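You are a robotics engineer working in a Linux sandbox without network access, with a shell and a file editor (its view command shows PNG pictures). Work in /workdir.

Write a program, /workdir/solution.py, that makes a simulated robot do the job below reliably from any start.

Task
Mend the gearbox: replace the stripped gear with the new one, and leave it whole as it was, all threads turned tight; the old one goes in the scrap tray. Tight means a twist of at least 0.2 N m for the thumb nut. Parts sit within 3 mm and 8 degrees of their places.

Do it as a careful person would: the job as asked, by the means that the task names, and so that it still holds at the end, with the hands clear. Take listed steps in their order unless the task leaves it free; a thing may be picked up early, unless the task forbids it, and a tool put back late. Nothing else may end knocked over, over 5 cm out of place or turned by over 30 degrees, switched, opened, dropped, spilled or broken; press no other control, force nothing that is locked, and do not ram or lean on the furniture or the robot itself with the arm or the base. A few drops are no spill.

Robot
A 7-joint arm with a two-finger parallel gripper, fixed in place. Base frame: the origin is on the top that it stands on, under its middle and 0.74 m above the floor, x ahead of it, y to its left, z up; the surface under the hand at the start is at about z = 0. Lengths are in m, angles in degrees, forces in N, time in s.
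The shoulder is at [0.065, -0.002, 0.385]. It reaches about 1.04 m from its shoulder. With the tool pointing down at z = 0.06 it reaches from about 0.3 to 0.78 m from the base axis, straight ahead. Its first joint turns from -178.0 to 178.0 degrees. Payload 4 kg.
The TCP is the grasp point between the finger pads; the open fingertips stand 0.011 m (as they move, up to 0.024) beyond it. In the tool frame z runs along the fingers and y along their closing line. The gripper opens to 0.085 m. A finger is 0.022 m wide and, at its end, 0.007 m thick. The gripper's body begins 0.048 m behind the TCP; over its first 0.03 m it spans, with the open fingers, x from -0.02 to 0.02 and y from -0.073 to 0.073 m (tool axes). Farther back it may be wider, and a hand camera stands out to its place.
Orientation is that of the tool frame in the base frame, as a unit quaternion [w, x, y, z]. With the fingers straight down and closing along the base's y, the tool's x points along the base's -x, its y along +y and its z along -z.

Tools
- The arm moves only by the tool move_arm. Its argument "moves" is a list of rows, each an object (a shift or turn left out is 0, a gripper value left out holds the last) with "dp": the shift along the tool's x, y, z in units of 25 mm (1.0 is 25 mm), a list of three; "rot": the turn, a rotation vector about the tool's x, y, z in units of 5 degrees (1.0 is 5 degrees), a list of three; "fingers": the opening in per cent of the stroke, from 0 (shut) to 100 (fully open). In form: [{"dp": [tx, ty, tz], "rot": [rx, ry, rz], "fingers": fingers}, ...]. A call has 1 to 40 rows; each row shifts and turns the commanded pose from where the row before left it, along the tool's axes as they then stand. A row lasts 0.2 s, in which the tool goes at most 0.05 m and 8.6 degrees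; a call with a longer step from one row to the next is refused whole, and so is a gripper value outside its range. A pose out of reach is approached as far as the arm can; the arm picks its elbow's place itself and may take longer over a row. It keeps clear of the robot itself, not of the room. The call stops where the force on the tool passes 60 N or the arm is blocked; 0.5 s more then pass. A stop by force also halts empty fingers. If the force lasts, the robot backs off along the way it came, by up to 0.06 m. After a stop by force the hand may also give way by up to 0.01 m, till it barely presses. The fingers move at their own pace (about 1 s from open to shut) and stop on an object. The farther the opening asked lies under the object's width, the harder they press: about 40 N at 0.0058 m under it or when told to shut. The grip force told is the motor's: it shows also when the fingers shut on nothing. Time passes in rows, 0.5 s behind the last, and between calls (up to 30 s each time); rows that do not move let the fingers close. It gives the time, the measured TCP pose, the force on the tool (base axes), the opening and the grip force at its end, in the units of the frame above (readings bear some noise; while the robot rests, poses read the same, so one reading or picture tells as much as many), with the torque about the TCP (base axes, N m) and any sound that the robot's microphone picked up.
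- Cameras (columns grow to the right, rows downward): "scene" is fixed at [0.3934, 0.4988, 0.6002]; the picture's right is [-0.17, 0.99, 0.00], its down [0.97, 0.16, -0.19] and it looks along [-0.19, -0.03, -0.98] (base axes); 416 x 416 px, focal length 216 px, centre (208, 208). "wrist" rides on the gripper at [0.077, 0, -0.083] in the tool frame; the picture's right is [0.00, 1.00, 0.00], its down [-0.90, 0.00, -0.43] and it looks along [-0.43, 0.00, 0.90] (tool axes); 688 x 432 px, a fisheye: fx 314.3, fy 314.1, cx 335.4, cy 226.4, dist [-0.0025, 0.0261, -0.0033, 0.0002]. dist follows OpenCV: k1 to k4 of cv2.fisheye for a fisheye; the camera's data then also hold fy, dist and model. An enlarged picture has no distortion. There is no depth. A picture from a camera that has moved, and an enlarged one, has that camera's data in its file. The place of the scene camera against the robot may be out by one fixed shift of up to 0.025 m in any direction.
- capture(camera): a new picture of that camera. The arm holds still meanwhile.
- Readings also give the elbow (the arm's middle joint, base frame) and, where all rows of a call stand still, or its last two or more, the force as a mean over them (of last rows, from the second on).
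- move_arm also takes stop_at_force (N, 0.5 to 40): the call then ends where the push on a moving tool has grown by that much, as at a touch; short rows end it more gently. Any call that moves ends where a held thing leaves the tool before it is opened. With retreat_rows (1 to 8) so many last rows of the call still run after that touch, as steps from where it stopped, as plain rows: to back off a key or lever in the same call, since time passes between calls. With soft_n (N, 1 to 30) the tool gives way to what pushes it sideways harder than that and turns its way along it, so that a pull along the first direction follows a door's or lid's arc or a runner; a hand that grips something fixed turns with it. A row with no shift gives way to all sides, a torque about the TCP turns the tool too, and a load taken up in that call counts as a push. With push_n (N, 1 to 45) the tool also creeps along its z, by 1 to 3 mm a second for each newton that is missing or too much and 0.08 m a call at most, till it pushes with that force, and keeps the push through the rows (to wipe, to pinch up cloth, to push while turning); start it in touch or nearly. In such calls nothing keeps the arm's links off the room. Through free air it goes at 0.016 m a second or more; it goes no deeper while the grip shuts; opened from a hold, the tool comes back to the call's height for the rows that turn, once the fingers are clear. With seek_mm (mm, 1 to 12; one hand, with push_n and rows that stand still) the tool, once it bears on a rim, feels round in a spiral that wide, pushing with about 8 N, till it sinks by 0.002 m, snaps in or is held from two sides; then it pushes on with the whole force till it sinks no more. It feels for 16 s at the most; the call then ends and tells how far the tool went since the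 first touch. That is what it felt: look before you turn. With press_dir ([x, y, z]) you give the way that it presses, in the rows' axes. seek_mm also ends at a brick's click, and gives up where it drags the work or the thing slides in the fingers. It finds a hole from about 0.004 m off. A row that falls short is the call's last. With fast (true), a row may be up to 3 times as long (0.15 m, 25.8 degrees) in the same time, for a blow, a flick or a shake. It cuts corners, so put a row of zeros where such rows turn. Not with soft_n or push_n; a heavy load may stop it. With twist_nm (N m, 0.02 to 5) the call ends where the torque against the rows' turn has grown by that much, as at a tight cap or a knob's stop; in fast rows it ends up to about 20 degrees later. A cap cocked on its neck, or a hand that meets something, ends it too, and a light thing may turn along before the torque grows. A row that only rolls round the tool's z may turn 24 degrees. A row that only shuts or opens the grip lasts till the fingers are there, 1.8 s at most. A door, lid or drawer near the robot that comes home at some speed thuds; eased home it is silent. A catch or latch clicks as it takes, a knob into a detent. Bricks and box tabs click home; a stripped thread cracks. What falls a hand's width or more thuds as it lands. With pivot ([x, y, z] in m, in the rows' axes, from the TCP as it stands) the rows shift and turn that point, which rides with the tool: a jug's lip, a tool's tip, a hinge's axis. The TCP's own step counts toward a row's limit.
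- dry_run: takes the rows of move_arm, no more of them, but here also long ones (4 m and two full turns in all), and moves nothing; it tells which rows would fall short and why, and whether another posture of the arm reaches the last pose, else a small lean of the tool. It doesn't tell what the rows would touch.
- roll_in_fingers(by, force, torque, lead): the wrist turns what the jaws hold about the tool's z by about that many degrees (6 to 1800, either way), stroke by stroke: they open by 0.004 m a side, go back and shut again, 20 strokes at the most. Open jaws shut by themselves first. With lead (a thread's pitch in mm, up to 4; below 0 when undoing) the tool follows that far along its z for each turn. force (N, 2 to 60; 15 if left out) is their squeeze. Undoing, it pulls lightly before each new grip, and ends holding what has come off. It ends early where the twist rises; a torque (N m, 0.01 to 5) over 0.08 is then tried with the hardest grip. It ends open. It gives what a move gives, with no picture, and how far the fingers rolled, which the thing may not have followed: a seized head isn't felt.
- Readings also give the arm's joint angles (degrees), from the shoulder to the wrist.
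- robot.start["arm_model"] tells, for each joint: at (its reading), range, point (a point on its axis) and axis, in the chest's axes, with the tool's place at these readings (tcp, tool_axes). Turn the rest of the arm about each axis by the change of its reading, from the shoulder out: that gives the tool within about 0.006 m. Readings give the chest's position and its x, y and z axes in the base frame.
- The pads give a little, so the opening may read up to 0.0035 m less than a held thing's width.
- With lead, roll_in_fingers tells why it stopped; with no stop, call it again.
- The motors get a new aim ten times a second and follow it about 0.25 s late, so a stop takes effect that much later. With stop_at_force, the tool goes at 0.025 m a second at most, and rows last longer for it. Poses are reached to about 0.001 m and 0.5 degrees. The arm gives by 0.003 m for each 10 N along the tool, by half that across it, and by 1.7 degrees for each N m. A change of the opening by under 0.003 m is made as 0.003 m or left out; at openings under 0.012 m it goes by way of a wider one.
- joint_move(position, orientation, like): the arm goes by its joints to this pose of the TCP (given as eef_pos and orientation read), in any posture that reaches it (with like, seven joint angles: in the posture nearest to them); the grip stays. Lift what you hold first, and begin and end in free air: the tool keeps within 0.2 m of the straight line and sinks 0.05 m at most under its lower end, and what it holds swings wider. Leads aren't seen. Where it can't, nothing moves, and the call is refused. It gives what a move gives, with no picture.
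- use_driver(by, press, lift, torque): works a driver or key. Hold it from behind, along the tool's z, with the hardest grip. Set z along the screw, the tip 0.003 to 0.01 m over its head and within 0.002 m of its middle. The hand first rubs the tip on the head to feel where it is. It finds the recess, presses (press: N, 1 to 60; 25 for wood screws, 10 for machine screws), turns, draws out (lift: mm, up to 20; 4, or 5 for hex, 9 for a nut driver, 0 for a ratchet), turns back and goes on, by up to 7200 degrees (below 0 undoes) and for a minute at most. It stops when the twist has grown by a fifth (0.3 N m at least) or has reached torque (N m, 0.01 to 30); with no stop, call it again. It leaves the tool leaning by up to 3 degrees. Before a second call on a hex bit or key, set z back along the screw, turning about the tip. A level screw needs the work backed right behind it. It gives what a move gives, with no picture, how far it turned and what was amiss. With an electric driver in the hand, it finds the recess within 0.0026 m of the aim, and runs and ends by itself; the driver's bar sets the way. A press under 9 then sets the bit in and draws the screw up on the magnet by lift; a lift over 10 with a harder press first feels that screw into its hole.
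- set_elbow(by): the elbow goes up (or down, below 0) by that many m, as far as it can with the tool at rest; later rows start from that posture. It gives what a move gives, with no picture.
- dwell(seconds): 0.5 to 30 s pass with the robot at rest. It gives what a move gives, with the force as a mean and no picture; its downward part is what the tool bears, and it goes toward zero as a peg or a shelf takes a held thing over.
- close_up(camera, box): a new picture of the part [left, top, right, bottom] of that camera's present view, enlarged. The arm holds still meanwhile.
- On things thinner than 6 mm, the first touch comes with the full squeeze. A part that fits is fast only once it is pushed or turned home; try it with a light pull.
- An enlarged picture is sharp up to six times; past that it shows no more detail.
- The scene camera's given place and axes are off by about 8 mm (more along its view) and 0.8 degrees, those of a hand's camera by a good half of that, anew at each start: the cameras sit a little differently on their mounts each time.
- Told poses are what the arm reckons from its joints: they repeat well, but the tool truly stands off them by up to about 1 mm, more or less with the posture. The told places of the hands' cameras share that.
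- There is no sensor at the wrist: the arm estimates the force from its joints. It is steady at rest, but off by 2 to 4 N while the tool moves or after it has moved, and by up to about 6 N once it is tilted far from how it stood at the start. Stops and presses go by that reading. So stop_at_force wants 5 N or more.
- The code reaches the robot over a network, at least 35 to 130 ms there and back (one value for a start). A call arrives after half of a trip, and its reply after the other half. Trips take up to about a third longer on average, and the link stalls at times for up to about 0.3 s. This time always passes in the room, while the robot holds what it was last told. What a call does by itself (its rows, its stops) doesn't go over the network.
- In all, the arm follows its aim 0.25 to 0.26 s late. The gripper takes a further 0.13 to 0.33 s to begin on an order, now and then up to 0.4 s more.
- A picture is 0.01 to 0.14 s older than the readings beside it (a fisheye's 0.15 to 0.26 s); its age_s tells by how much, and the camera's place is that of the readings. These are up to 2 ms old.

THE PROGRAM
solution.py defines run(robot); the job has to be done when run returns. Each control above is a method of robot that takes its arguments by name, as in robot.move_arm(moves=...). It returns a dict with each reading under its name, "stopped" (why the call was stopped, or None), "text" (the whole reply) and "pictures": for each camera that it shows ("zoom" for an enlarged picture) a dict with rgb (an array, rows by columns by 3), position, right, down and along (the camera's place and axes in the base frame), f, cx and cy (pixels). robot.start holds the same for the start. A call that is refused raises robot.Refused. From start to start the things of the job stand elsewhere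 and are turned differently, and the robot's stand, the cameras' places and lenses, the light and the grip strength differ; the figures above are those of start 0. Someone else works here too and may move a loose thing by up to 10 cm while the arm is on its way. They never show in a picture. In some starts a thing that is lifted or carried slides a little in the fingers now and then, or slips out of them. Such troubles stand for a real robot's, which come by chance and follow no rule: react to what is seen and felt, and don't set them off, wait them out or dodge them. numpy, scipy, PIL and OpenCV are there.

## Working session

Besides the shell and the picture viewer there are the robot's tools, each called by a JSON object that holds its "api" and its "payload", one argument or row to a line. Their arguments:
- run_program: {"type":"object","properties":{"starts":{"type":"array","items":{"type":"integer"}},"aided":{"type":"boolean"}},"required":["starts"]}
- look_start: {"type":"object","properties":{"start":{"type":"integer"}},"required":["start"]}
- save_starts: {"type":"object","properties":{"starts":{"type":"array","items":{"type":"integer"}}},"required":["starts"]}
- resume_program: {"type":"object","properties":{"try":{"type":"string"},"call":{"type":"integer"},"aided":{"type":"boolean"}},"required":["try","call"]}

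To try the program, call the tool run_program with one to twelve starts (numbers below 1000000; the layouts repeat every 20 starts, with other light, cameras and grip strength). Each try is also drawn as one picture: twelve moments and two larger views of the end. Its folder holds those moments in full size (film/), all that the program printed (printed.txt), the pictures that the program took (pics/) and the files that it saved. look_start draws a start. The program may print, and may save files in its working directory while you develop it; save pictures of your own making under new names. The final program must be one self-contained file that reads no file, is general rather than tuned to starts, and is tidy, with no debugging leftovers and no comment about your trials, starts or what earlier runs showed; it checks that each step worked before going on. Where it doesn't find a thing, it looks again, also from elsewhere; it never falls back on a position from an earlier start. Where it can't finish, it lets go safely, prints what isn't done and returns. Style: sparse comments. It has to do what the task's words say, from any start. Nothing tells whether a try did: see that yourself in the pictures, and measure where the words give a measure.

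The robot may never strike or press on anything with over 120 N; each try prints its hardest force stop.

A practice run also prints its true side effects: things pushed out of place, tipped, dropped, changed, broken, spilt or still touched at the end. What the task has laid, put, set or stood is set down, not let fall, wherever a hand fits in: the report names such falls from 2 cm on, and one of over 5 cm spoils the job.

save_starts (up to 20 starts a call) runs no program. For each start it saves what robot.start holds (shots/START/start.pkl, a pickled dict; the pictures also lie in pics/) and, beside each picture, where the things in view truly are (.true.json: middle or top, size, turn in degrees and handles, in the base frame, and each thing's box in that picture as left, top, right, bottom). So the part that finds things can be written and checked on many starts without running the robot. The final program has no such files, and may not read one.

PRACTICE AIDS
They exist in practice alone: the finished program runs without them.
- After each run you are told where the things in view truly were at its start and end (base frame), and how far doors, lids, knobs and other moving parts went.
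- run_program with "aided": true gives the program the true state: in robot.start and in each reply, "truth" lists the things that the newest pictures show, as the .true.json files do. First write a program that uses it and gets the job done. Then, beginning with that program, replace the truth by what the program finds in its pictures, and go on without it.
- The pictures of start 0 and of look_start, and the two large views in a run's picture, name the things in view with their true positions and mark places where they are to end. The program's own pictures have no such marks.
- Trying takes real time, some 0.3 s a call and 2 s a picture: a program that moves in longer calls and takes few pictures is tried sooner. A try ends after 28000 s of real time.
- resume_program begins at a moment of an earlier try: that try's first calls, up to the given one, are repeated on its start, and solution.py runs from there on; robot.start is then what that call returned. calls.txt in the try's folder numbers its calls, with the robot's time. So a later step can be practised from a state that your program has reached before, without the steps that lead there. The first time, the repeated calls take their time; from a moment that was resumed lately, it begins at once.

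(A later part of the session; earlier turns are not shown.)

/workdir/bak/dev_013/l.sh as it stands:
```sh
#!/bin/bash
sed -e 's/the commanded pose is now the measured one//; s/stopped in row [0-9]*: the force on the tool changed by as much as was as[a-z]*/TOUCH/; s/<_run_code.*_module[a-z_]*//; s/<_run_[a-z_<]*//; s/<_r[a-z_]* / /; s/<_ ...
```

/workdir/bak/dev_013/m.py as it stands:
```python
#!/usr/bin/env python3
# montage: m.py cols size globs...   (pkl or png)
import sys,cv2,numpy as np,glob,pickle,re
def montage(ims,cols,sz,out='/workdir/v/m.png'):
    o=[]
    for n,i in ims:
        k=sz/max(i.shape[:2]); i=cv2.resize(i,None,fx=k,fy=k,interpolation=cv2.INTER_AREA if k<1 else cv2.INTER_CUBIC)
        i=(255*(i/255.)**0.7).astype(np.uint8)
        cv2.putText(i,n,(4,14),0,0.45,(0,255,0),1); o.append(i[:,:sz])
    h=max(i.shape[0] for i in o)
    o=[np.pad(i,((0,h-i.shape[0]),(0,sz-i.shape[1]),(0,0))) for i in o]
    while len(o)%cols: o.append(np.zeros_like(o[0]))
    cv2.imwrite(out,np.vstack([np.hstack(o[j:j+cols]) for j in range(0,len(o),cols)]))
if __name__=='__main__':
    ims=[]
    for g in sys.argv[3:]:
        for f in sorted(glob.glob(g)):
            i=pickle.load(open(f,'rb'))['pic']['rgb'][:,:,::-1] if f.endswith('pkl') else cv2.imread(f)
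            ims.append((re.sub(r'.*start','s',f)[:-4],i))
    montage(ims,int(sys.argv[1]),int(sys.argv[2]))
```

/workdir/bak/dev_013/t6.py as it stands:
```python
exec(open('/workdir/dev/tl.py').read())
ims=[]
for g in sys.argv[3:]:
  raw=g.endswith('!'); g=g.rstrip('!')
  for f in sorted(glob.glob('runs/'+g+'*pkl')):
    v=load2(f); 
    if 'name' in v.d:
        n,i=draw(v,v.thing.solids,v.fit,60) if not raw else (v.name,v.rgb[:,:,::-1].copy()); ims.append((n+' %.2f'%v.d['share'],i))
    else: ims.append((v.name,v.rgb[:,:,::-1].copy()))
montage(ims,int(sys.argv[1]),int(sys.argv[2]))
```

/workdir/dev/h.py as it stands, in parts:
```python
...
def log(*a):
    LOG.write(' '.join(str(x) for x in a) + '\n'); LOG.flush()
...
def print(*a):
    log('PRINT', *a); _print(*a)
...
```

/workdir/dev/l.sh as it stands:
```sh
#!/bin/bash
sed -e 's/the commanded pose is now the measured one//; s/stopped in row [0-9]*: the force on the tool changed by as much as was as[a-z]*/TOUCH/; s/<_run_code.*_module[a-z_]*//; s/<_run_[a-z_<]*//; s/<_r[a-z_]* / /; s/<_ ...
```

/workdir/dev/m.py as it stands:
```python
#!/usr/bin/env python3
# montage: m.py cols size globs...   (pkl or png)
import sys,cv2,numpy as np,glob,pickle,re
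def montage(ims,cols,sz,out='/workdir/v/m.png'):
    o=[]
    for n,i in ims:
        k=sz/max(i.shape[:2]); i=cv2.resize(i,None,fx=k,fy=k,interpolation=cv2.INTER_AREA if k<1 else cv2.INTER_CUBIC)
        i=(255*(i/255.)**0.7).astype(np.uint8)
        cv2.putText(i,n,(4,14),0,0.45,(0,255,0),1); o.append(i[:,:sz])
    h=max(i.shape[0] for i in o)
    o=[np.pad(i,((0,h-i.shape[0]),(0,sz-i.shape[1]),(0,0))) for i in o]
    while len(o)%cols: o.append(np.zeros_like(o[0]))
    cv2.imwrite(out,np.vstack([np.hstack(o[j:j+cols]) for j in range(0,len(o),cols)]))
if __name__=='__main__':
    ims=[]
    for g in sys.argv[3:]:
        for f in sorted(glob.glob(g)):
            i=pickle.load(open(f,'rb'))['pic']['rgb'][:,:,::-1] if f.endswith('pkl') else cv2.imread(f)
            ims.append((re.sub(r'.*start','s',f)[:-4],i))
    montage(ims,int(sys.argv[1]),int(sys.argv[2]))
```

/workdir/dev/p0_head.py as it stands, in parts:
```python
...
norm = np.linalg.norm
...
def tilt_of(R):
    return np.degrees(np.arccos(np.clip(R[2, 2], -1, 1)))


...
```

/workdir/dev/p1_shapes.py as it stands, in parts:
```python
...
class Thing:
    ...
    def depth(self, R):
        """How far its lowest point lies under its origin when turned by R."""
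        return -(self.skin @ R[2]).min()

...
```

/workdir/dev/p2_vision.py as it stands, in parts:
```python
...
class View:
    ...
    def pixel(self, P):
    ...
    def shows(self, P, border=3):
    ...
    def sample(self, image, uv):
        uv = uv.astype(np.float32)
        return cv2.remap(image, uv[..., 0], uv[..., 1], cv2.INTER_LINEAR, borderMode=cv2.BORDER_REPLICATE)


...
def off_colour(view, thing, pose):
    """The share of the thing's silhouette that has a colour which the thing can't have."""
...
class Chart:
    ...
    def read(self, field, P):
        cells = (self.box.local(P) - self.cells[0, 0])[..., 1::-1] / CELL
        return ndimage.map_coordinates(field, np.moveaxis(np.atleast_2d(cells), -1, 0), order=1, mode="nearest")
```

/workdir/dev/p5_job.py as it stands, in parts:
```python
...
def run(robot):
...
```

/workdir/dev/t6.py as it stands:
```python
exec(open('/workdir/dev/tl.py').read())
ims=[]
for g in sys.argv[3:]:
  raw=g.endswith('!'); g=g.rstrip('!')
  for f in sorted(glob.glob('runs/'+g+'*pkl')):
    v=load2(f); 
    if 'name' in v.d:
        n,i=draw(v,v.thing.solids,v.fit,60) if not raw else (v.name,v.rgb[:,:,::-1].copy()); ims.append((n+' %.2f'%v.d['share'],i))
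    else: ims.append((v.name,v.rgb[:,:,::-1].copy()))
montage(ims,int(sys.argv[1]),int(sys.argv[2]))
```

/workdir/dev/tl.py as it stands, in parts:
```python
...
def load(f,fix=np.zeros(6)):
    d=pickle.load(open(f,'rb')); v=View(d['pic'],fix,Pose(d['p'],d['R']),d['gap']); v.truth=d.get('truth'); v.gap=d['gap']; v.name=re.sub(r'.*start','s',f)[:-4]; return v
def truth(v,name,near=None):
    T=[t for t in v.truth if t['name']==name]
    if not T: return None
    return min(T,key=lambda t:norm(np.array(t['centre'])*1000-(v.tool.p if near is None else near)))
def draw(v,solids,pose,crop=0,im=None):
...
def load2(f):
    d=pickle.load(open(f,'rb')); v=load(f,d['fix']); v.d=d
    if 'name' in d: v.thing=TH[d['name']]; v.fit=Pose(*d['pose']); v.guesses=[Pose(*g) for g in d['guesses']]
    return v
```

{"api": "run_program", "payload": {
  "starts": [40,41,42,43,44,45,52,53],
  "aided": true
}}

```text
start 40: the program ran to its end; ended at 2061 s after 924 calls; force stops 0; side effects: fg idler on the floor; picture: runs/020_start40/film.png
truly, at the start (base frame, m): new gear middle [0.114, 0.255, 0.025], turned 3.0 degrees; black gear middle [0.301, 0.335, 0.064], turned -135.0 degrees; blue gear middle [0.273, 0.307, 0.061], turned -132.0 degrees; encoder disc middle [0.273, 0.307, 0.077], turned -135.0 degrees; bearing bridge middle [0.301, 0.335, 0.093], turned -135.0 degrees; thumb nut middle [0.362, 0.396, 0.097], turned -135.0 degrees; thumb nut middle [0.24, 0.274, 0.097], turned -135.0 degrees; stripped gear middle [0.33, 0.363, 0.059], turned -135.0 degrees; scrap top [0.528, 0.491, 0.004], turned -135.0 degrees
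truly, at the end (base frame, m): new gear middle [0.114, 0.255, 0.025], turned 3.0 degrees; blue gear middle [0.208, 0.498, 0.009], turned -169.0 degrees; encoder disc middle [0.125, 0.399, 0.007], turned -62.0 degrees; bearing bridge middle [0.253, 0.38, 0.008], turned -118.0 degrees; thumb nut middle [0.387, 0.476, 0.009], turned -129.0 degrees; thumb nut middle [0.183, 0.368, 0.011], turned 60.0 degrees; stripped gear middle [0.338, 0.526, 0.025], turned 63.0 degrees; scrap top [0.528, 0.491, 0.004], turned -135.0 degrees; scrap tray middle [0.528, 0.491, 0.014], turned -135.0 degrees
bridge: there is no way to grip the bridge
bridge: there is no way to grip the bridge
bridge: there is no way to grip the bridge
bridge: there is no way to grip the bridge
FAIL the bridge can't be managed
blue gear: the place for the blue gear isn't free
black gear: the black gear can't be made out from close by
black gear: the black gear can't be made out from close by
black gear: the black gear can't be made out from close by
black gear: the fingers missed the black gear
black gear: the black gear can't be made out from close by
FAIL the black gear can't be managed
The gearbox is mended.

start 41: the program ran to its end; ended at 2123 s after 1091 calls; force stops 0; side effects: fg worn on the floor; fg worn was dropped, not set down; picture: runs/020_start41/film.png
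truly, at the start (base frame, m): new gear middle [0.352, -0.15, 0.025], turned 95.0 degrees; black gear middle [0.45, -0.076, 0.064], turned -180.0 degrees; blue gear middle [0.41, -0.076, 0.061], turned -177.0 degrees; encoder disc middle [0.41, -0.076, 0.077], turned 180.0 degrees; bearing bridge middle [0.45, -0.076, 0.093], turned 180.0 degrees; thumb nut middle [0.536, -0.076, 0.097], turned 180.0 degrees; thumb nut middle [0.364, -0.076, 0.097], turned 180.0 degrees; stripped gear middle [0.49, -0.076, 0.059], turned 180.0 degrees; scrap top [0.72, -0.126, 0.004], turned 180.0 degrees; leaflet middle [0.553, -0.307, 0.133], turned -180.0 degrees
truly, at the end (base frame, m): new gear middle [0.352, -0.15, 0.025], turned 95.0 degrees; black gear middle [0.611, 0.029, 0.021], turned -51.0 degrees; blue gear middle [0.449, 0.011, 0.013], turned 99.0 degrees; encoder disc middle [0.399, 0.033, 0.007], turned 2.0 degrees; bearing bridge middle [0.465, 0.076, 0.008], turned 176.0 degrees; thumb nut middle [0.61, -0.035, 0.009], turned -155.0 degrees; thumb nut middle [0.43, 0.032, 0.011], turned 39.0 degrees; scrap top [0.72, -0.126, 0.004], turned 180.0 degrees; leaflet middle [0.553, -0.307, 0.133], turned -180.0 degrees
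bridge: the bridge can't be set upright
bridge: the bridge can't be set upright
bridge: the bridge can't be set upright
bridge: the bridge can't be set upright
FAIL the bridge can't be managed
blue gear: the fingers missed the blue gear
blue gear: the fingers missed the blue gear
blue gear: the fingers missed the blue gear
blue gear: the fingers missed the blue gear
FAIL the blue gear can't be managed
black gear: the place for the black gear isn't free
black gear: the fingers missed the black gear
black gear: the black gear can't be made out from close by
black gear: the fingers missed the black gear
black gear: the fingers missed the black gear
black gear: the fingers missed the black gear
FAIL the black gear can't be managed
stripped gear: the place for the stripped gear isn't free
stripped gear: the stripped gear is not to be seen
stripped gear: the stripped gear is not to be seen
stripped gear: the stripped gear is not to be seen
stripped gear: the stripped gear is not to be seen
FAIL the stripped gear can't be managed
The gearbox is mended.

start 42: the program ran to its end; ended at 1784 s after 787 calls; force stops 0; side effects: none; picture: runs/020_start42/film.png
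truly, at the start (base frame, m): new gear middle [0.404, 0.149, 0.025], turned 106.0 degrees; black gear middle [0.372, 0.264, 0.064], turned -135.0 degrees; blue gear middle [0.344, 0.236, 0.061], turned -132.0 degrees; encoder disc middle [0.344, 0.236, 0.077], turned -135.0 degrees; bearing bridge middle [0.372, 0.264, 0.093], turned -135.0 degrees; thumb nut middle [0.433, 0.325, 0.097], turned -135.0 degrees; thumb nut middle [0.311, 0.204, 0.097], turned -135.0 degrees; stripped gear middle [0.4, 0.293, 0.059], turned -135.0 degrees; scrap top [0.598, 0.42, 0.004], turned -135.0 degrees; leaflet middle [0.537, 0.046, 0.133], turned -136.0 degrees; notebook middle [0.298, -0.269, 0.007], turned -49.0 degrees
truly, at the end (base frame, m): new gear middle [0.404, 0.149, 0.025], turned 106.0 degrees; black gear middle [0.304, 0.455, 0.021], turned 166.0 degrees; blue gear middle [0.331, 0.378, 0.009], turned -105.0 degrees; encoder disc middle [0.237, 0.356, 0.007], turned -30.0 degrees; bearing bridge middle [0.323, 0.311, 0.008], turned -145.0 degrees; thumb nut middle [0.456, 0.407, 0.009], turned -117.0 degrees; thumb nut middle [0.294, 0.331, 0.009], turned -98.0 degrees; stripped gear middle [0.407, 0.456, 0.025], turned 97.0 degrees; scrap top [0.598, 0.42, 0.004], turned -135.0 degrees; scrap tray middle [0.598, 0.42, 0.014], turned -135.0 degrees
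bridge: there is no way to grip the bridge
bridge: there is no way to grip the bridge
bridge: there is no way to grip the bridge
bridge: there is no way to grip the bridge
FAIL the bridge can't be managed
black gear: the fingers missed the black gear
black gear: there is no way to grip the black gear
black gear: the black gear can't be made out from close by
black gear: the black gear can't be made out from close by
black gear: the fingers missed the black gear
black gear: there is no way to grip the black gear
black gear: the fingers missed the black gear
black gear: the black gear can't be made out from close by
black gear: the fingers missed the black gear
FAIL the black gear can't be managed
The gearbox is mended.

start 43: the program ran to its end; ended at 1266 s after 607 calls; force stops 0; side effects: fg worn was dropped, not set down; picture: runs/020_start43/film.png
truly, at the start (base frame, m): new gear middle [0.292, -0.745, 0.025], turned -80.0 degrees; black gear middle [0.126, -0.5, 0.064], turned -90.0 degrees; blue gear middle [0.126, -0.54, 0.061], turned -87.0 degrees; encoder disc middle [0.126, -0.54, 0.077], turned -90.0 degrees; bearing bridge middle [0.126, -0.5, 0.093], turned -90.0 degrees; thumb nut middle [0.126, -0.414, 0.097], turned -90.0 degrees; thumb nut middle [0.126, -0.586, 0.097], turned -90.0 degrees; stripped gear middle [0.126, -0.46, 0.059], turned -90.0 degrees; scrap top [0.176, -0.23, 0.004], turned -90.0 degrees; leaflet middle [0.402, -0.416, 0.133], turned -82.0 degrees; scrap tray middle [0.176, -0.23, 0.014], turned -90.0 degrees
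truly, at the end (base frame, m): black gear middle [-0.035, -0.382, 0.021], turned 24.0 degrees; blue gear middle [-0.055, -0.462, 0.009], turned 180.0 degrees; encoder disc middle [0.016, -0.582, 0.01], turned 152.0 degrees; bearing bridge middle [0.056, -0.497, 0.008], turned -97.0 degrees; thumb nut middle [0.019, -0.402, 0.009], turned 135.0 degrees; thumb nut middle [0.087, -0.661, 0.009], turned -82.0 degrees; stripped gear middle [0.024, -0.341, 0.025], turned -79.0 degrees; scrap top [0.176, -0.23, 0.004], turned -90.0 degrees; scrap tray middle [0.176, -0.23, 0.014], turned -90.0 degrees; leaflet middle [0.402, -0.416, 0.133], turned -82.0 degrees
bridge: there is no way to grip the bridge
bridge: there is no way to grip the bridge
bridge: there is no way to grip the bridge
bridge: there is no way to grip the bridge
FAIL the bridge can't be managed
blue gear: the place for the blue gear isn't free
The gearbox is mended.

start 44: the program ran to its end; ended at 1326 s after 641 calls; force stops 0; side effects: fg worn on the floor; fg drive on the floor; fg worn was dropped, not set down; picture: runs/020_start44/film.png
truly, at the start (base frame, m): new gear middle [0.218, -0.799, 0.025], turned -171.0 degrees; black gear middle [0.126, -0.5, 0.064], turned -90.0 degrees; blue gear middle [0.126, -0.54, 0.061], turned -87.0 degrees; encoder disc middle [0.126, -0.54, 0.077], turned -90.0 degrees; bearing bridge middle [0.126, -0.5, 0.093], turned -90.0 degrees; thumb nut middle [0.126, -0.414, 0.097], turned -90.0 degrees; thumb nut middle [0.126, -0.586, 0.097], turned -90.0 degrees; stripped gear middle [0.126, -0.46, 0.059], turned -90.0 degrees; scrap top [0.176, -0.23, 0.004], turned -90.0 degrees; leaflet middle [0.398, -0.415, 0.133],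 turned -104.0 degrees; scrap tray middle [0.176, -0.23, 0.014], turned -90.0 degrees
truly, at the end (base frame, m): new gear middle [0.218, -0.799, 0.025], turned -171.0 degrees; black gear middle [0.015, -0.467, 0.021], turned 58.0 degrees; encoder disc middle [0.016, -0.581, 0.007], turned -35.0 degrees; bearing bridge middle [0.071, -0.5, 0.008], turned -94.0 degrees; thumb nut middle [0.022, -0.399, 0.009], turned -80.0 degrees; thumb nut middle [0.087, -0.662, 0.009], turned -81.0 degrees; stripped gear middle [-0.359, -0.433, -0.723], turned -126.0 degrees; scrap top [0.176, -0.23, 0.004], turned -90.0 degrees
bridge: there is no way to grip the bridge
bridge: there is no way to grip the bridge
bridge: there is no way to grip the bridge
bridge: there is no way to grip the bridge
FAIL the bridge can't be managed
blue gear: the blue gear is not to be seen
blue gear: the blue gear is not to be seen
blue gear: the blue gear is not to be seen
blue gear: the blue gear is not to be seen
FAIL the blue gear can't be managed
black gear: it slipped out of the fingers
stripped gear: the stripped gear is not to be seen
stripped gear: the stripped gear is not to be seen
stripped gear: the stripped gear is not to be seen
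stripped gear: the stripped gear is not to be seen
FAIL the stripped gear can't be managed
The gearbox is mended.

start 45: the program ran to its end; ended at 1085 s after 538 calls; force stops 0; side effects: none; picture: runs/020_start45/film.png
truly, at the start (base frame, m): new gear middle [0.124, -0.681, 0.025], turned 153.0 degrees; black gear middle [0.126, -0.5, 0.064], turned -90.0 degrees; blue gear middle [0.126, -0.54, 0.061], turned -87.0 degrees; encoder disc middle [0.126, -0.54, 0.077], turned -90.0 degrees; bearing bridge middle [0.126, -0.5, 0.093], turned -90.0 degrees; thumb nut middle [0.126, -0.414, 0.097], turned -90.0 degrees; thumb nut middle [0.126, -0.586, 0.097], turned -90.0 degrees; stripped gear middle [0.126, -0.46, 0.059], turned -90.0 degrees; scrap top [0.176, -0.23, 0.004], turned -90.0 degrees; leaflet middle [0.394, -0.552, 0.133], turned -78.0 degrees; scrap tray middle [0.176, -0.23, 0.014], turned -90.0 degrees
truly, at the end (base frame, m): new gear middle [0.124, -0.681, 0.025], turned 153.0 degrees; black gear middle [-0.034, -0.432, 0.021], turned 47.0 degrees; blue gear middle [-0.055, -0.541, 0.009], turned 158.0 degrees; encoder disc middle [0.071, -0.57, 0.014], turned -107.0 degrees; bearing bridge middle [0.037, -0.499, 0.01], turned -95.0 degrees; thumb nut middle [0.025, -0.401, 0.009], turned -153.0 degrees; thumb nut middle [0.065, -0.649, 0.009], turned 53.0 degrees; stripped gear middle [0.015, -0.341, 0.025], turned -80.0 degrees; scrap top [0.176, -0.23, 0.004], turned -90.0 degrees; scrap tray middle [0.176, -0.23, 0.014], turned -90.0 degrees
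bridge: the bridge lies on its back
bridge: the bridge lies on its back
bridge: the bridge lies on its back
bridge: the bridge lies on its back
FAIL the bridge can't be managed
encoder disc: the encoder disc can't be made out from close by
encoder disc: the encoder disc can't be made out from close by
encoder disc: the encoder disc can't be made out from close by
encoder disc: the encoder disc can't be made out from close by
FAIL the encoder disc can't be managed
blue gear: the place for the blue gear isn't free
blue gear: the place for the blue gear isn't free
The gearbox is mended.

start 52: the program ran to its end; ended at 1453 s after 697 calls; force stops 0; side effects: none; picture: runs/020_start52/film.png
truly, at the start (base frame, m): new gear middle [0.049, -0.804, 0.025], turned -124.0 degrees; black gear middle [0.026, -0.5, 0.064], turned -90.0 degrees; blue gear middle [0.026, -0.54, 0.061], turned -87.0 degrees; encoder disc middle [0.026, -0.54, 0.077], turned -90.0 degrees; bearing bridge middle [0.026, -0.5, 0.093], turned -90.0 degrees; thumb nut middle [0.026, -0.414, 0.097], turned -90.0 degrees; thumb nut middle [0.026, -0.586, 0.097], turned -90.0 degrees; stripped gear middle [0.026, -0.46, 0.059], turned -90.0 degrees; scrap top [0.076, -0.23, 0.004], turned -90.0 degrees; leaflet middle [0.278, -0.394, 0.133], turned -81.0 degrees; scrap tray middle [0.076, -0.23, 0.014], turned -90.0 degrees
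truly, at the end (base frame, m): new gear middle [0.049, -0.804, 0.025], turned -124.0 degrees; black gear middle [-0.136, -0.372, 0.021], turned 23.0 degrees; blue gear middle [-0.134, -0.578, 0.009], turned 156.0 degrees; encoder disc middle [-0.048, -0.601, 0.007], turned -152.0 degrees; bearing bridge middle [-0.065, -0.521, 0.008], turned -94.0 degrees; thumb nut middle [-0.075, -0.382, 0.009], turned -68.0 degrees; thumb nut middle [-0.013, -0.661, 0.009], turned -70.0 degrees; stripped gear middle [-0.138, -0.301, 0.016], turned -96.0 degrees; scrap top [0.076, -0.23, 0.004], turned -90.0 degrees; scrap tray middle [0.076, -0.23, 0.014], turned -90.0 degrees
bridge: the bridge lies on its back
bridge: the bridge lies on its back
bridge: the bridge lies on its back
bridge: the bridge lies on its back
FAIL the bridge can't be managed
encoder disc: there is no way to grip the encoder disc
encoder disc: there is no way to grip the encoder disc
encoder disc: there is no way to grip the encoder disc
encoder disc: there is no way to grip the encoder disc
FAIL the encoder disc can't be managed
blue gear: the fingers missed the blue gear
blue gear: the fingers missed the blue gear
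blue gear: the fingers missed the blue gear
blue gear: the fingers missed the blue gear
FAIL the blue gear can't be managed
black gear: the black gear can't be made out from close by
black gear: the place for the black gear isn't free
stripped gear: there is no place to put the stripped gear
stripped gear: there is no place to put the stripped gear
stripped gear: there is no place to put the stripped gear
stripped gear: there is no place to put the stripped gear
FAIL the stripped gear can't be managed
The gearbox is mended.

start 53: the program ran to its end; ended at 1327 s after 649 calls; force stops 0; side effects: none; picture: runs/020_start53/film.png
truly, at the start (base frame, m): new gear middle [0.31, 0.394, 0.025], turned -154.0 degrees; black gear middle [0.372, 0.264, 0.064], turned -135.0 degrees; blue gear middle [0.344, 0.236, 0.061], turned -132.0 degrees; encoder disc middle [0.344, 0.236, 0.077], turned -135.0 degrees; bearing bridge middle [0.372, 0.264, 0.093], turned -135.0 degrees; thumb nut middle [0.433, 0.325, 0.097], turned -135.0 degrees; thumb nut middle [0.311, 0.204, 0.097], turned -135.0 degrees; stripped gear middle [0.4, 0.293, 0.059], turned -135.0 degrees; scrap top [0.598, 0.42, 0.004], turned -135.0 degrees; leaflet middle [0.561, 0.078, 0.133], turned -128.0 degrees
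truly, at the end (base frame, m): new gear middle [0.303, 0.396, 0.025], turned -156.0 degrees; black gear middle [0.367, 0.447, 0.021], turned -160.0 degrees; blue gear middle [0.314, 0.358, 0.009], turned -132.0 degrees; encoder disc middle [0.239, 0.357, 0.007], turned 79.0 degrees; bearing bridge middle [0.425, 0.173, 0.008], turned -136.0 degrees; thumb nut middle [0.458, 0.405, 0.009], turned 97.0 degrees; thumb nut middle [0.287, 0.321, 0.009], turned -81.0 degrees; stripped gear middle [0.416, 0.548, 0.025], turned -49.0 degrees; scrap top [0.598, 0.42, 0.004], turned -135.0 degrees; scrap tray middle [0.598, 0.42, 0.014], turned -135.0 degrees
bridge: the bridge lies on its back
bridge: the bridge lies on its back
bridge: the bridge lies on its back
bridge: the bridge lies on its back
FAIL the bridge can't be managed
blue gear: the fingers missed the blue gear
blue gear: the fingers missed the blue gear
blue gear: the fingers missed the blue gear
blue gear: the fingers missed the blue gear
FAIL the blue gear can't be managed
black gear: the fingers missed the black gear
black gear: the fingers missed the black gear
black gear: the fingers missed the black gear
black gear: the fingers missed the black gear
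FAIL the black gear can't be managed
stripped gear: the fingers met something at the stripped gear
stripped gear: the fingers met something at the stripped gear
stripped gear: the place for the stripped gear isn't free
stripped gear: the place for the stripped gear isn't free
The gearbox is mended.
```

```bash
cd /workdir; for s in 40 41 42 43 44 45 52 53; do echo "== $s"; grep -E "INJECT|PRINT" runs/020_start$s/log.txt | dev/l.sh | sed -e 's/INJECT //; s/PRINT [a-z ]*: /   !/; s/the //g; s/\.\]/]/; s/\. / /g' | uniq -c | sed -e 's/^ *1 //; s/^ *//' | grep -v "^   !\|^[0-9]    !" | cut -c1-70 | tr '\n' ';' ; echo; done
```

```text
== 40
bridge d 80 -> [1 -71 8] tilt 0;PRINT FAIL bridge can't be managed;encoder disc d 76 -> [93 -177 7] tilt 180;encoder disc d 104 -> [0 -97 18] tilt 26;blue gear d 7 -> [14 -97 19] tilt 24;!place for blue gear isn't free;blue gear d 76 -> [20 -120 9] tilt 180;black gear d 101 -> [377 -68 -719] tilt 0;!fingers missed black gear;!black gear can't be made out from close by;PRINT FAIL black gear can't be managed;stripped gear d 52 -> [-88 -67 18] tilt 116;stripped gear d 37 -> [-70 -155 16] tilt 111;PRINT The gearbox is mended.;
== 41
bridge d 105 -> [3 -159 14] tilt 90;PRINT FAIL bridge can't be managed;encoder disc d 84 -> [47 -77 7] tilt 0;encoder disc d 14 -> [51 -120 9] tilt 6;blue gear d 91 -> [-7 -70 9] tilt 180;blue gear d 93 -> [-23 -90 9] tilt 180;PRINT FAIL blue gear can't be managed;black gear d 38 -> [-98 -81 17] tilt 119;black gear d 56 -> [-40 -91 17] tilt 119;!place for black gear isn't free;!fingers missed black gear;!black gear can't be made out from close by;PRINT FAIL black gear can't be managed;stripped gear d 66 -> [-80 -104 17] tilt 111;!place for stripped gear isn't free;stripped gear d 37 -> [-264 -656 -715] tilt 0;PRINT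 FAIL stripped gear can't be managed;PRINT The gearbox is mended.;
== 42
bridge d 85 -> [1 -68 8] tilt 0;PRINT FAIL bridge can't be managed;encoder disc d 48 -> [52 -177 7] tilt 180;encoder disc d 94 -> [35 -74 29] tilt 25;blue gear d 77 -> [-8 -195 10] tilt 2;blue gear d 10 -> [13 -82 26] tilt 3;black gear d 107 -> [-43 -237 21] tilt 0;black gear d 84 -> [-87 -182 21] tilt 0;!fingers missed black gear;!there is no way to grip black gear;!fingers missed black gear;!there is no way to grip black gear;!fingers missed black gear;!black gear can't be made out from close by;!fingers missed black gear;PRINT FAIL black gear can't be managed;stripped gear d 86 -> [-94 -105 25] tilt 180;stripped gear d 14 -> [-241 -196 17] tilt 111;PRINT The gearbox is mended.;
== 43
bridge d 72 -> [7 -69 8] tilt 0;bridge d 5 -> [21 -101 16] tilt 71;bridge d 2 -> [-0 -91 8] tilt 0;bridge d 92 -> [-0 -69 8] tilt 0;PRINT FAIL bridge can't be managed;encoder disc d 65 -> [131 -225 7] tilt 180;encoder disc d 25 -> [66 -101 8] tilt 175;blue gear d 83 -> [9 -82 24] tilt 0;blue gear d 29 -> [23 -84 25] tilt 30;!place for blue gear isn't free;black gear d 46 -> [-29 -71 37] tilt 49;black gear d 50 -> [-35 -96 30] tilt 27;stripped gear d 105 -> [-148 -76 25] tilt 0;stripped gear d 98 -> [-232 -173 25] tilt 0;PRINT The gearbox is mended.;
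== 44
bridge d 13 -> [-12 -105 17] tilt 6;bridge d 28 -> [12 -75 8] tilt 0;bridge d 45 -> [11 -44 47] tilt 90;PRINT FAIL bridge can't be managed;encoder disc d 107 -> [74 -96 9] tilt 5;encoder disc d 18 -> [69 -83 9] tilt 163;blue gear d 94 -> unseen;PRINT FAIL blue gear can't be managed;black gear d 18 -> [-17 -91 28] tilt 20;black gear d 37 -> [4 -197 21] tilt 0;!it slipped out of fingers;stripped gear d 75 -> [-71 -103 17] tilt 111;stripped gear d 68 -> [-72 -481 -723] tilt 111;PRINT FAIL stripped gear can't be managed;PRINT The gearbox is mended.;
== 45
bridge d 63 -> [-1 -87 10] tilt 177;PRINT FAIL bridge can't be managed;encoder disc d 58 -> [108 -186 7] tilt 0;encoder disc d 84 -> [69 -60 15] tilt 20;PRINT FAIL encoder disc can't be managed;blue gear d 89 -> [16 -78 26] tilt 3;blue gear d 56 -> [120 -242 9] tilt 0;black gear d 86 -> [-29 -123 30] tilt 25;black gear d 88 -> [-28 -82 39] tilt 2;stripped gear d 65 -> [-24 -56 36] tilt 38;stripped gear d 45 -> [-194 -164 25] tilt 0;PRINT The gearbox is mended.;
== 52
bridge d 68 -> [21 -92 8] tilt 180;PRINT FAIL bridge can't be managed;encoder disc d 63 -> [63 -88 25] tilt 99;PRINT FAIL encoder disc can't be managed;blue gear d 57 -> [78 -160 9] tilt 180;PRINT FAIL blue gear can't be managed;black gear d 1 -> [-57 -139 17] tilt 119;!black gear can't be made out from close by;black gear d 61 -> [-27 -160 21] tilt 0;!place for black gear isn't free;stripped gear d 107 -> [-134 -65 17] tilt 111;stripped gear d 44 -> [-25 -62 22] tilt 130;PRINT FAIL stripped gear can't be managed;PRINT The gearbox is mended.;
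== 53
bridge d 1 -> [27 101 8] tilt 180;PRINT FAIL bridge can't be managed;encoder disc d 79 -> [37 -76 17] tilt 25;encoder disc d 36 -> [33 -81 9] tilt 166;blue gear d 103 -> [-39 -102 12] tilt 160;PRINT FAIL blue gear can't be managed;black gear d 12 -> [-137 -144 21] tilt 0;PRINT FAIL black gear can't be managed;stripped gear d 73 -> [-95 -129 17] tilt 111;stripped gear d 90 -> [-80 -140 16] tilt 111;PRINT The gearbox is mended.;
```

```bash
cd /workdir; cat > dev/w.sh <<'E'
#!/bin/bash
# w.sh run pattern before after [nth]: a window of the short log round the nth match
f=/workdir/runs/$1/log.txt; n=$(grep -n -E "$2" $f | sed -n "${5:-1}p" | cut -d: -f1)
sed -n "$((n-$3)),$((n+$4))p" $f | /workdir/dev/l.sh | sed -E -e 's/dguess \[[^]]*\] //; s/ yaw [-0-9.]* [0-9.]*s//; s/ Mz [-0-9.]*//; s/\{.stop_at_force.: [0-9]*\} //; s/<(pick|fetch|_stress|_st|_w)[a-z_<]*//; s/thumb nut/nut/; s/encoder disc/disc/; s/ gear//; s/^[0-9]+ [0-9]+ //; s/\.[0-9]( |\]|,)/\1/g; s/\. / /g; s/, / /g; s/stopped in row 1: //' | grep -v -E "^(rise<travel|travel<over|set_elbow)" | cut -c1-130
E
chmod +x dev/w.sh; dev/w.sh 020_start52 "missed the blue" 12 0; echo; dev/w.sh 020_start41 "missed the blue" 6 0;  echo; dev/w.sh 020_start53 "missed the black" 14 0; echo; dev/w.sh 020_start42 "missed the black" 8 0
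```

```text
 SEE 103 spot blue share 0.20 [7 -520 22.] tilt 80 ERR [147 64 14] tilt 180
 SEE 104 spot blue share 0.51 [-134 -578 8] tilt 1 ERR [-0 -0 8] tilt 180
travel p [-134 -579 145] F [0 1 -0] gap 46 q [-100 55 17 67 -16 58 29] 
travel p [-134 -579 87.] F [-0 1 -0] gap 46 q [-100 60 16 69 -17 52 30] 
 SEE 105 confirm blue share 0.55 [-134 -577 11.] tilt 0 ERR [-0 0 11.] tilt 180
pick p [-134 -577 80.] F [0 1 0] gap 46 q [-101 61 15 69 -17 51 30] 
pick p [-134 -577 44] F [-0 2 0] gap 46 q [-101 64 15 69 -18 48 31] 
grip<close_on p [-134 -577 44] F [-0 2 0] gap 0 q [-101 64 15 69 -18 48 31] 
grip<check_grip<close_on p [-134 -577 44] F [-0 2 0] gap 34 q [-101 64 15 69 -18 48 31] 
pick p [-135 -577 90] F [0 0 0] gap 34 q [-101 60 15 69 -17 52 30] 
PRINT blue: the fingers missed the blue gear

 SEE 102 confirm blue share 0.50 [471 13 11] tilt 0 ERR [-0 -0 11] tilt 180
pick p [471 13 79] F [0 0 1] gap 46 q [8 45 9 114 -18 22 76] 
pick p [471 13 44] F [1 0 -0] gap 46 q [8 50 8 113 -21 17 78] 
grip<close_on p [471 13 44] F [-0 -1 -0] gap 0 q [7 50 8 113 -21 17 78] 
grip<check_grip<close_on p [471 13 44] F [-0 -1 -0] gap 34 q [7 50 8 113 -21 17 78] 
pick p [470 13 90] F [-0 -0 0] gap 34 q [9 43 11 114 -19 23 76] 
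PRINT blue: the fingers missed the blue gear

 SEE 59 spot black share 0.29 [332 277 90] tilt 97 ERR [-21 -199 66] tilt 0
 SEE 60 spot black share 0.35 [354 287 118] tilt 82 ERR [-27 -160 100] tilt 0
travel p [316 327 181] F [-2 -1 -0] gap 40 q [64 36 -1 105 26 48 49] 
 SEE 61 confirm black share 0.37 [366 288 127] tilt 149 ERR [-9 -167 89] tilt 0
travel p [340 309 173] F [0 -0 0] gap 80 q [36 34 -16 109 15 37 79] 
travel p [340 308 173] F [-1 -0 0] gap 80 q [77 43 7 106 39 52 38] 
 SEE 62 confirm black share 0.37 [354 297 126] tilt 148 ERR [-21 -158 88] tilt 0
pick p [332 314 165.] F [-2 -0 -0] gap 80 q [78 45 7 105 39 52 37] 
pick p [346 304 135.] F [-1 -0 -0] gap 80 q [78 48 9 107 40 47 36] 
grip<close_on p [346 304 135] F [-1 -1 0] gap 0 q [78 48 9 107 40 47 36] 
grip<check_grip<close_on p [346 304 135] F [-1 -0 0] gap 69 q [78 48 9 107 40 47 36] 
pick p [328 318 173.] F [-1 -0 -1] gap 69 q [79 44 7 105 38 53 38] 
PRINT black: the fingers missed the black gear

travel p [462 351 144] F [1 -1 -0] gap 81 q [43 60 4 58 -2 80 5] 
travel p [463 351 98] F [0 -0 0] gap 81 q [43 64 4 59 -2 76 5] 
 SEE 70 confirm black share 0.36 [449 337 44] tilt 136 ERR [155 -107 8] tilt 0
pick p [461 349 89] F [0 -0 -0] gap 81 q [43 65 4 60 -2 74 5] 
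pick p [455 342 56.] F [0 1 -0] gap 81 q [43 66 3 63 -2 69 5] 
grip<close_on p [455 342 56] F [0 1 -0] gap 0 q [43 66 3 63 -2 69 5] 
grip<check_grip<close_on p [455 342 56.] F [0 1 -0] gap 68 q [43 66 3 63 -2 69 5] 
pick p [464 351 99] F [1 -0 -1] gap 68 q [43 64 5 59 -3 75 6] 
PRINT black: the fingers missed the black gear
```

```bash
cd /workdir; cat > dev/t22.py <<'E'
# accepted-looking fits, true against false: t22.py run...
exec(open('/workdir/dev/tl.py').read())
rows=[]
for a in sys.argv[1:]:
  for f in sorted(glob.glob(f'runs/{a}_start*/*_spot_*pkl')+glob.glob(f'runs/{a}_start*/*_confirm_*pkl')):
    d=pickle.load(open(f,'rb'))
    if d['share']<.3 or d['name'] in('gearbox','scrap tray') or not d['truth']: continue
    v=load2(f); th=v.thing; m=v.fit(th.middle); T=truth(v,{'bridge':'bearing bridge'}.get(th.name,th.name),m)
    err=norm(m-1000*np.array(T['centre'])) if T else 999; dt=abs(tilt_of(v.fit.R)-(T.get('tilt') or 0)) if T else 0
    kind='ok' if err<7 and dt<12 else 'pose' if err<30 else 'false'
    P=v.fit(th.body); P=P[v.shows(P)]; g=np.median(v.sample(v.log,v.pixel(P)[None])[0][:,1]) if len(P) else 0
    rows.append((th.name,kind,d['share'],f,off_colour(v,th,v.fit),g-np.median(v.log[...,1]),v.fit.p[2]-th.depth(v.fit.R),g))
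pickle.dump(rows,open('/tmp/rows.pkl','wb'))
for name in sorted({r[0] for r in rows}):
  for kind in ('ok','pose','false'):
    R=[r for r in rows if r[:2]==(name,kind) and r[4]<.25]
    if R: print(name[:8],kind,len(R),'share',np.percentile([r[2] for r in R],[0,5,25,50,75,95,100]),'g',np.percentile([r[7] for r in R],[0,10,50,90,100]))
E
python3 dev/t22.py 020; python3 dev/t6.py 4 330 020_start53/058 020_start53/060 020_start53/061 020_start42/070
```

```text
black ge ok 33 share [0.33 0.37 0.49 0.57 0.64 0.67 0.71] g [3.31 3.36 3.64 3.97 4.07]
black ge pose 1 share [0.34 0.34 0.34 0.34 0.34 0.34 0.34] g [3.41 3.41 3.41 3.41 3.41]
black ge false 151 share [0.3  0.31 0.34 0.38 0.41 0.46 0.49] g [3.47 4.17 5.2  5.47 5.61]
blue gea ok 37 share [0.39 0.43 0.53 0.58 0.66 0.75 0.76] g [3.55 3.99 4.43 4.57 4.7 ]
blue gea pose 29 share [0.38 0.39 0.45 0.49 0.51 0.54 0.55] g [4.04 4.14 4.46 4.52 4.55]
bridge ok 74 share [0.48 0.53 0.54 0.55 0.64 0.82 0.82] g [3.37 3.84 4.01 4.2  4.61]
bridge pose 1 share [0.41 0.41 0.41 0.41 0.41 0.41 0.41] g [4.3 4.3 4.3 4.3 4.3]
encoder  ok 46 share [0.48 0.54 0.62 0.67 0.69 0.79 0.84] g [4.43 4.61 4.88 5.12 5.39]
encoder  false 43 share [0.3  0.31 0.34 0.39 0.46 0.68 0.7 ] g [3.61 4.3  4.76 5.13 5.33]
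new gear ok 8 share [0.58 0.58 0.58 0.6  0.63 0.65 0.66] g [5.08 5.08 5.18 5.3  5.44]
new gear false 1 share [0.35 0.35 0.35 0.35 0.35 0.35 0.35] g [4.84 4.84 4.84 4.84 4.84]
stripped ok 63 share [0.34 0.39 0.49 0.54 0.61 0.68 0.76] g [3.74 4.09 4.59 4.87 5.01]
stripped pose 2 share [0.36 0.37 0.39 0.43 0.46 0.49 0.5 ] g [5.07 5.08 5.12 5.17 5.18]
```

View /workdir/v/m.png

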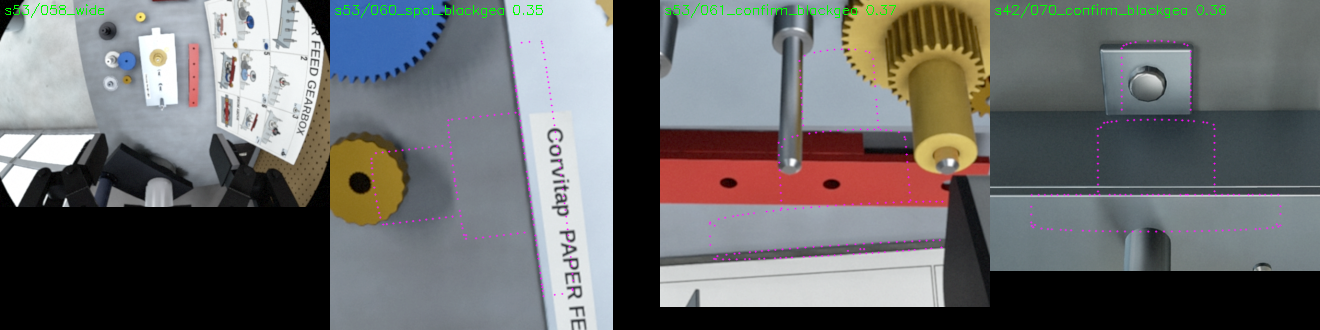

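```bash
cd /workdir; cat > dev/t23.py <<'E'
exec(open('/workdir/dev/tl.py').read())
rows=pickle.load(open('/tmp/rows.pkl','rb'))
R=sorted([r for r in rows if r[0].startswith(sys.argv[1]) and r[1]==sys.argv[2] and r[4]<.25],key=lambda r:-r[2])[::int(sys.argv[3])][:10]; ims=[]
for r in R:
    v=load2(r[3]); n,i=draw(v,v.thing.solids,v.fit,60); ims.append((n[:12]+' %.2f z%d t%d'%(r[2],r[6],tilt_of(v.fit.R)),i))
montage(ims,5,280)
E
python3 dev/t23.py encoder false 2; dev/w.sh 020_start45 "disc can't be made" 14 0 | grep -E "SEE|PRINT"; echo; dev/w.sh 020_start52 "no way to grip the enc" 4 0;  echo; dev/w.sh 020_start45 "isn't free" 12 0; echo;  dev/w.sh 020_start53 "isn't free" 8 0; echo; dev/w.sh 020_start52 "no place" 14 0
```

```text
 SEE 34 confirm disc share 0.32 [-136 -571 22] tilt 65 ERR [-196 -2 10] tilt 20
 SEE 35 confirm disc share 0.35 [-112 -556 23] tilt 64 ERR [-185 12 11] tilt 20
 SEE 36 confirm disc share 0.38 [-146 -555 23] tilt 67 ERR [-205 13 11] tilt 20
PRINT disc: the encoder disc can't be made out from close by

 SEE 32 spot disc share 0.29 [25 -543 83] tilt 10 ERR [87 21 65] tilt 99
 SEE 33 spot disc share 0.45 [-25 -427 26] tilt 96 ERR [43 135 0] tilt 99
 SEE 34 spot disc share 0.28 [50 -414 15] tilt 157 ERR [115 148 -15] tilt 99
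 SEE 35 spot disc share 0.47 [-24 -476 28] tilt 96 ERR [44 86 3] tilt 99
PRINT disc: there is no way to grip the encoder disc

travel p [-118 -622 144] F [-1 1 3] gap 46 q [-102 60 8 56 -8 64 20] 
travel p [-117 -621 76] F [-0 1 1] gap 46 q [-102 65 8 57 -8 57 21] 
 SEE 84 confirm blue share 0.71 [-116 -619 -0] tilt 0 ERR [-0 0 -0] tilt 0
pick p [-115 -620 68] F [0 0 2] gap 46 q [-102 66 8 58 -8 56 21] 
pick p [-116 -620 32] F [-0 -1 3] gap 46 q [-102 69 8 57 -9 53 21] 
grip<close_on p [-116 -620 33.] F [-0 -1 4] gap 21 q [-102 69 8 57 -9 53 21] 
pull<lift p [-116 -619 151] F [-0 -0 1] gap 21 q [-102 59 9 57 -8 64 20] 
travel<hover<park p [15 -500 152] F [-1 0 1] gap 21 q [-90 43 7 94 -7 43 11] 
travel<hover<park p [16 -500 91] F [-0 0 2] gap 21 q [-91 49 6 95 -8 35 12] 
 SEE 85 inspect blue share 0.59 [15 -500 59] tilt 0 ERR [-0 0 0] tilt 0
travel<park p [16 -499 77] F [0 1 1] gap 21 q [-91 51 6 95 -9 33 12] 
descend<park p [17 -500 49] F [-0 1 3] gap 21 q [-91 54 5 95 -9 31 13] TOUCH 
PRINT blue: the place for the blue gear isn't free

travel<hover<park p [384 469 158] F [-1 0 -1] gap 48 q [78 56 46 78 -42 63 -55] 
travel<hover<park p [384 469 158] F [-1 -0 0] gap 48 q [105 85 55 63 8 71 -113] 
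travel<hover<park p [384 468 83] F [-2 -3 -0] gap 48 q [103 92 53 57 6 72 -118] 
 SEE 105 inspect stripped share 0.54 [394 461 76] tilt 40 ERR [-0 0 0] tilt 41
travel<park p [384 469 69] F [-1 -0 -0] gap 48 q [89 86 15 54 44 81 -138] 
descend<park p [384 470 53] F [-2 -0 0] gap 48 q [89 88 16 52 44 82 -138] TOUCH 
PRINT stripped: the place for the stripped gear isn't free

 SEE 214 spot stripped share 0.54 [-177 -276 22] tilt 111 ERR [-2 1 -2] tilt 111
travel p [-145 -294 143] F [-0 0 0] gap 76 q [-129 33 -4 122 4 25 90] 
travel p [-146 -293 143] F [0 0 -0] gap 76 q [-74 47 31 118 22 35 48] 
travel p [-147 -294 70.] F [1 0 -0] gap 76 q [-75 58 29 117 21 26 44] 
 SEE 215 confirm stripped share 0.63 [-176 -278 26.] tilt 111 ERR [-0 0 1] tilt 111
pick p [-150 -292 65] F [0 0 -1] gap 76 q [-85 56 16 116 41 31 26] 
pick p [-165 -283 36] F [0 1 -0] gap 76 q [-85 61 19 116 43 26 24] 
grip<close_on p [-164 -283 36] F [0 1 -0] gap 48 q [-85 61 19 116 43 26 24] 
pull p [-164 -284 44] F [0 2 -1] gap 48 q [-85 60 19 116 43 26 24] 
pull p [-144 -296 74.] F [0 1 -2] gap 48 q [-84 55 16 116 40 32 26] 
pull<lift p [-144 -295 155] F [0 0 -0] gap 48 q [-85 42 14 117 38 42 34] 
PRINT stripped: there is no place to put the stripped gear
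```

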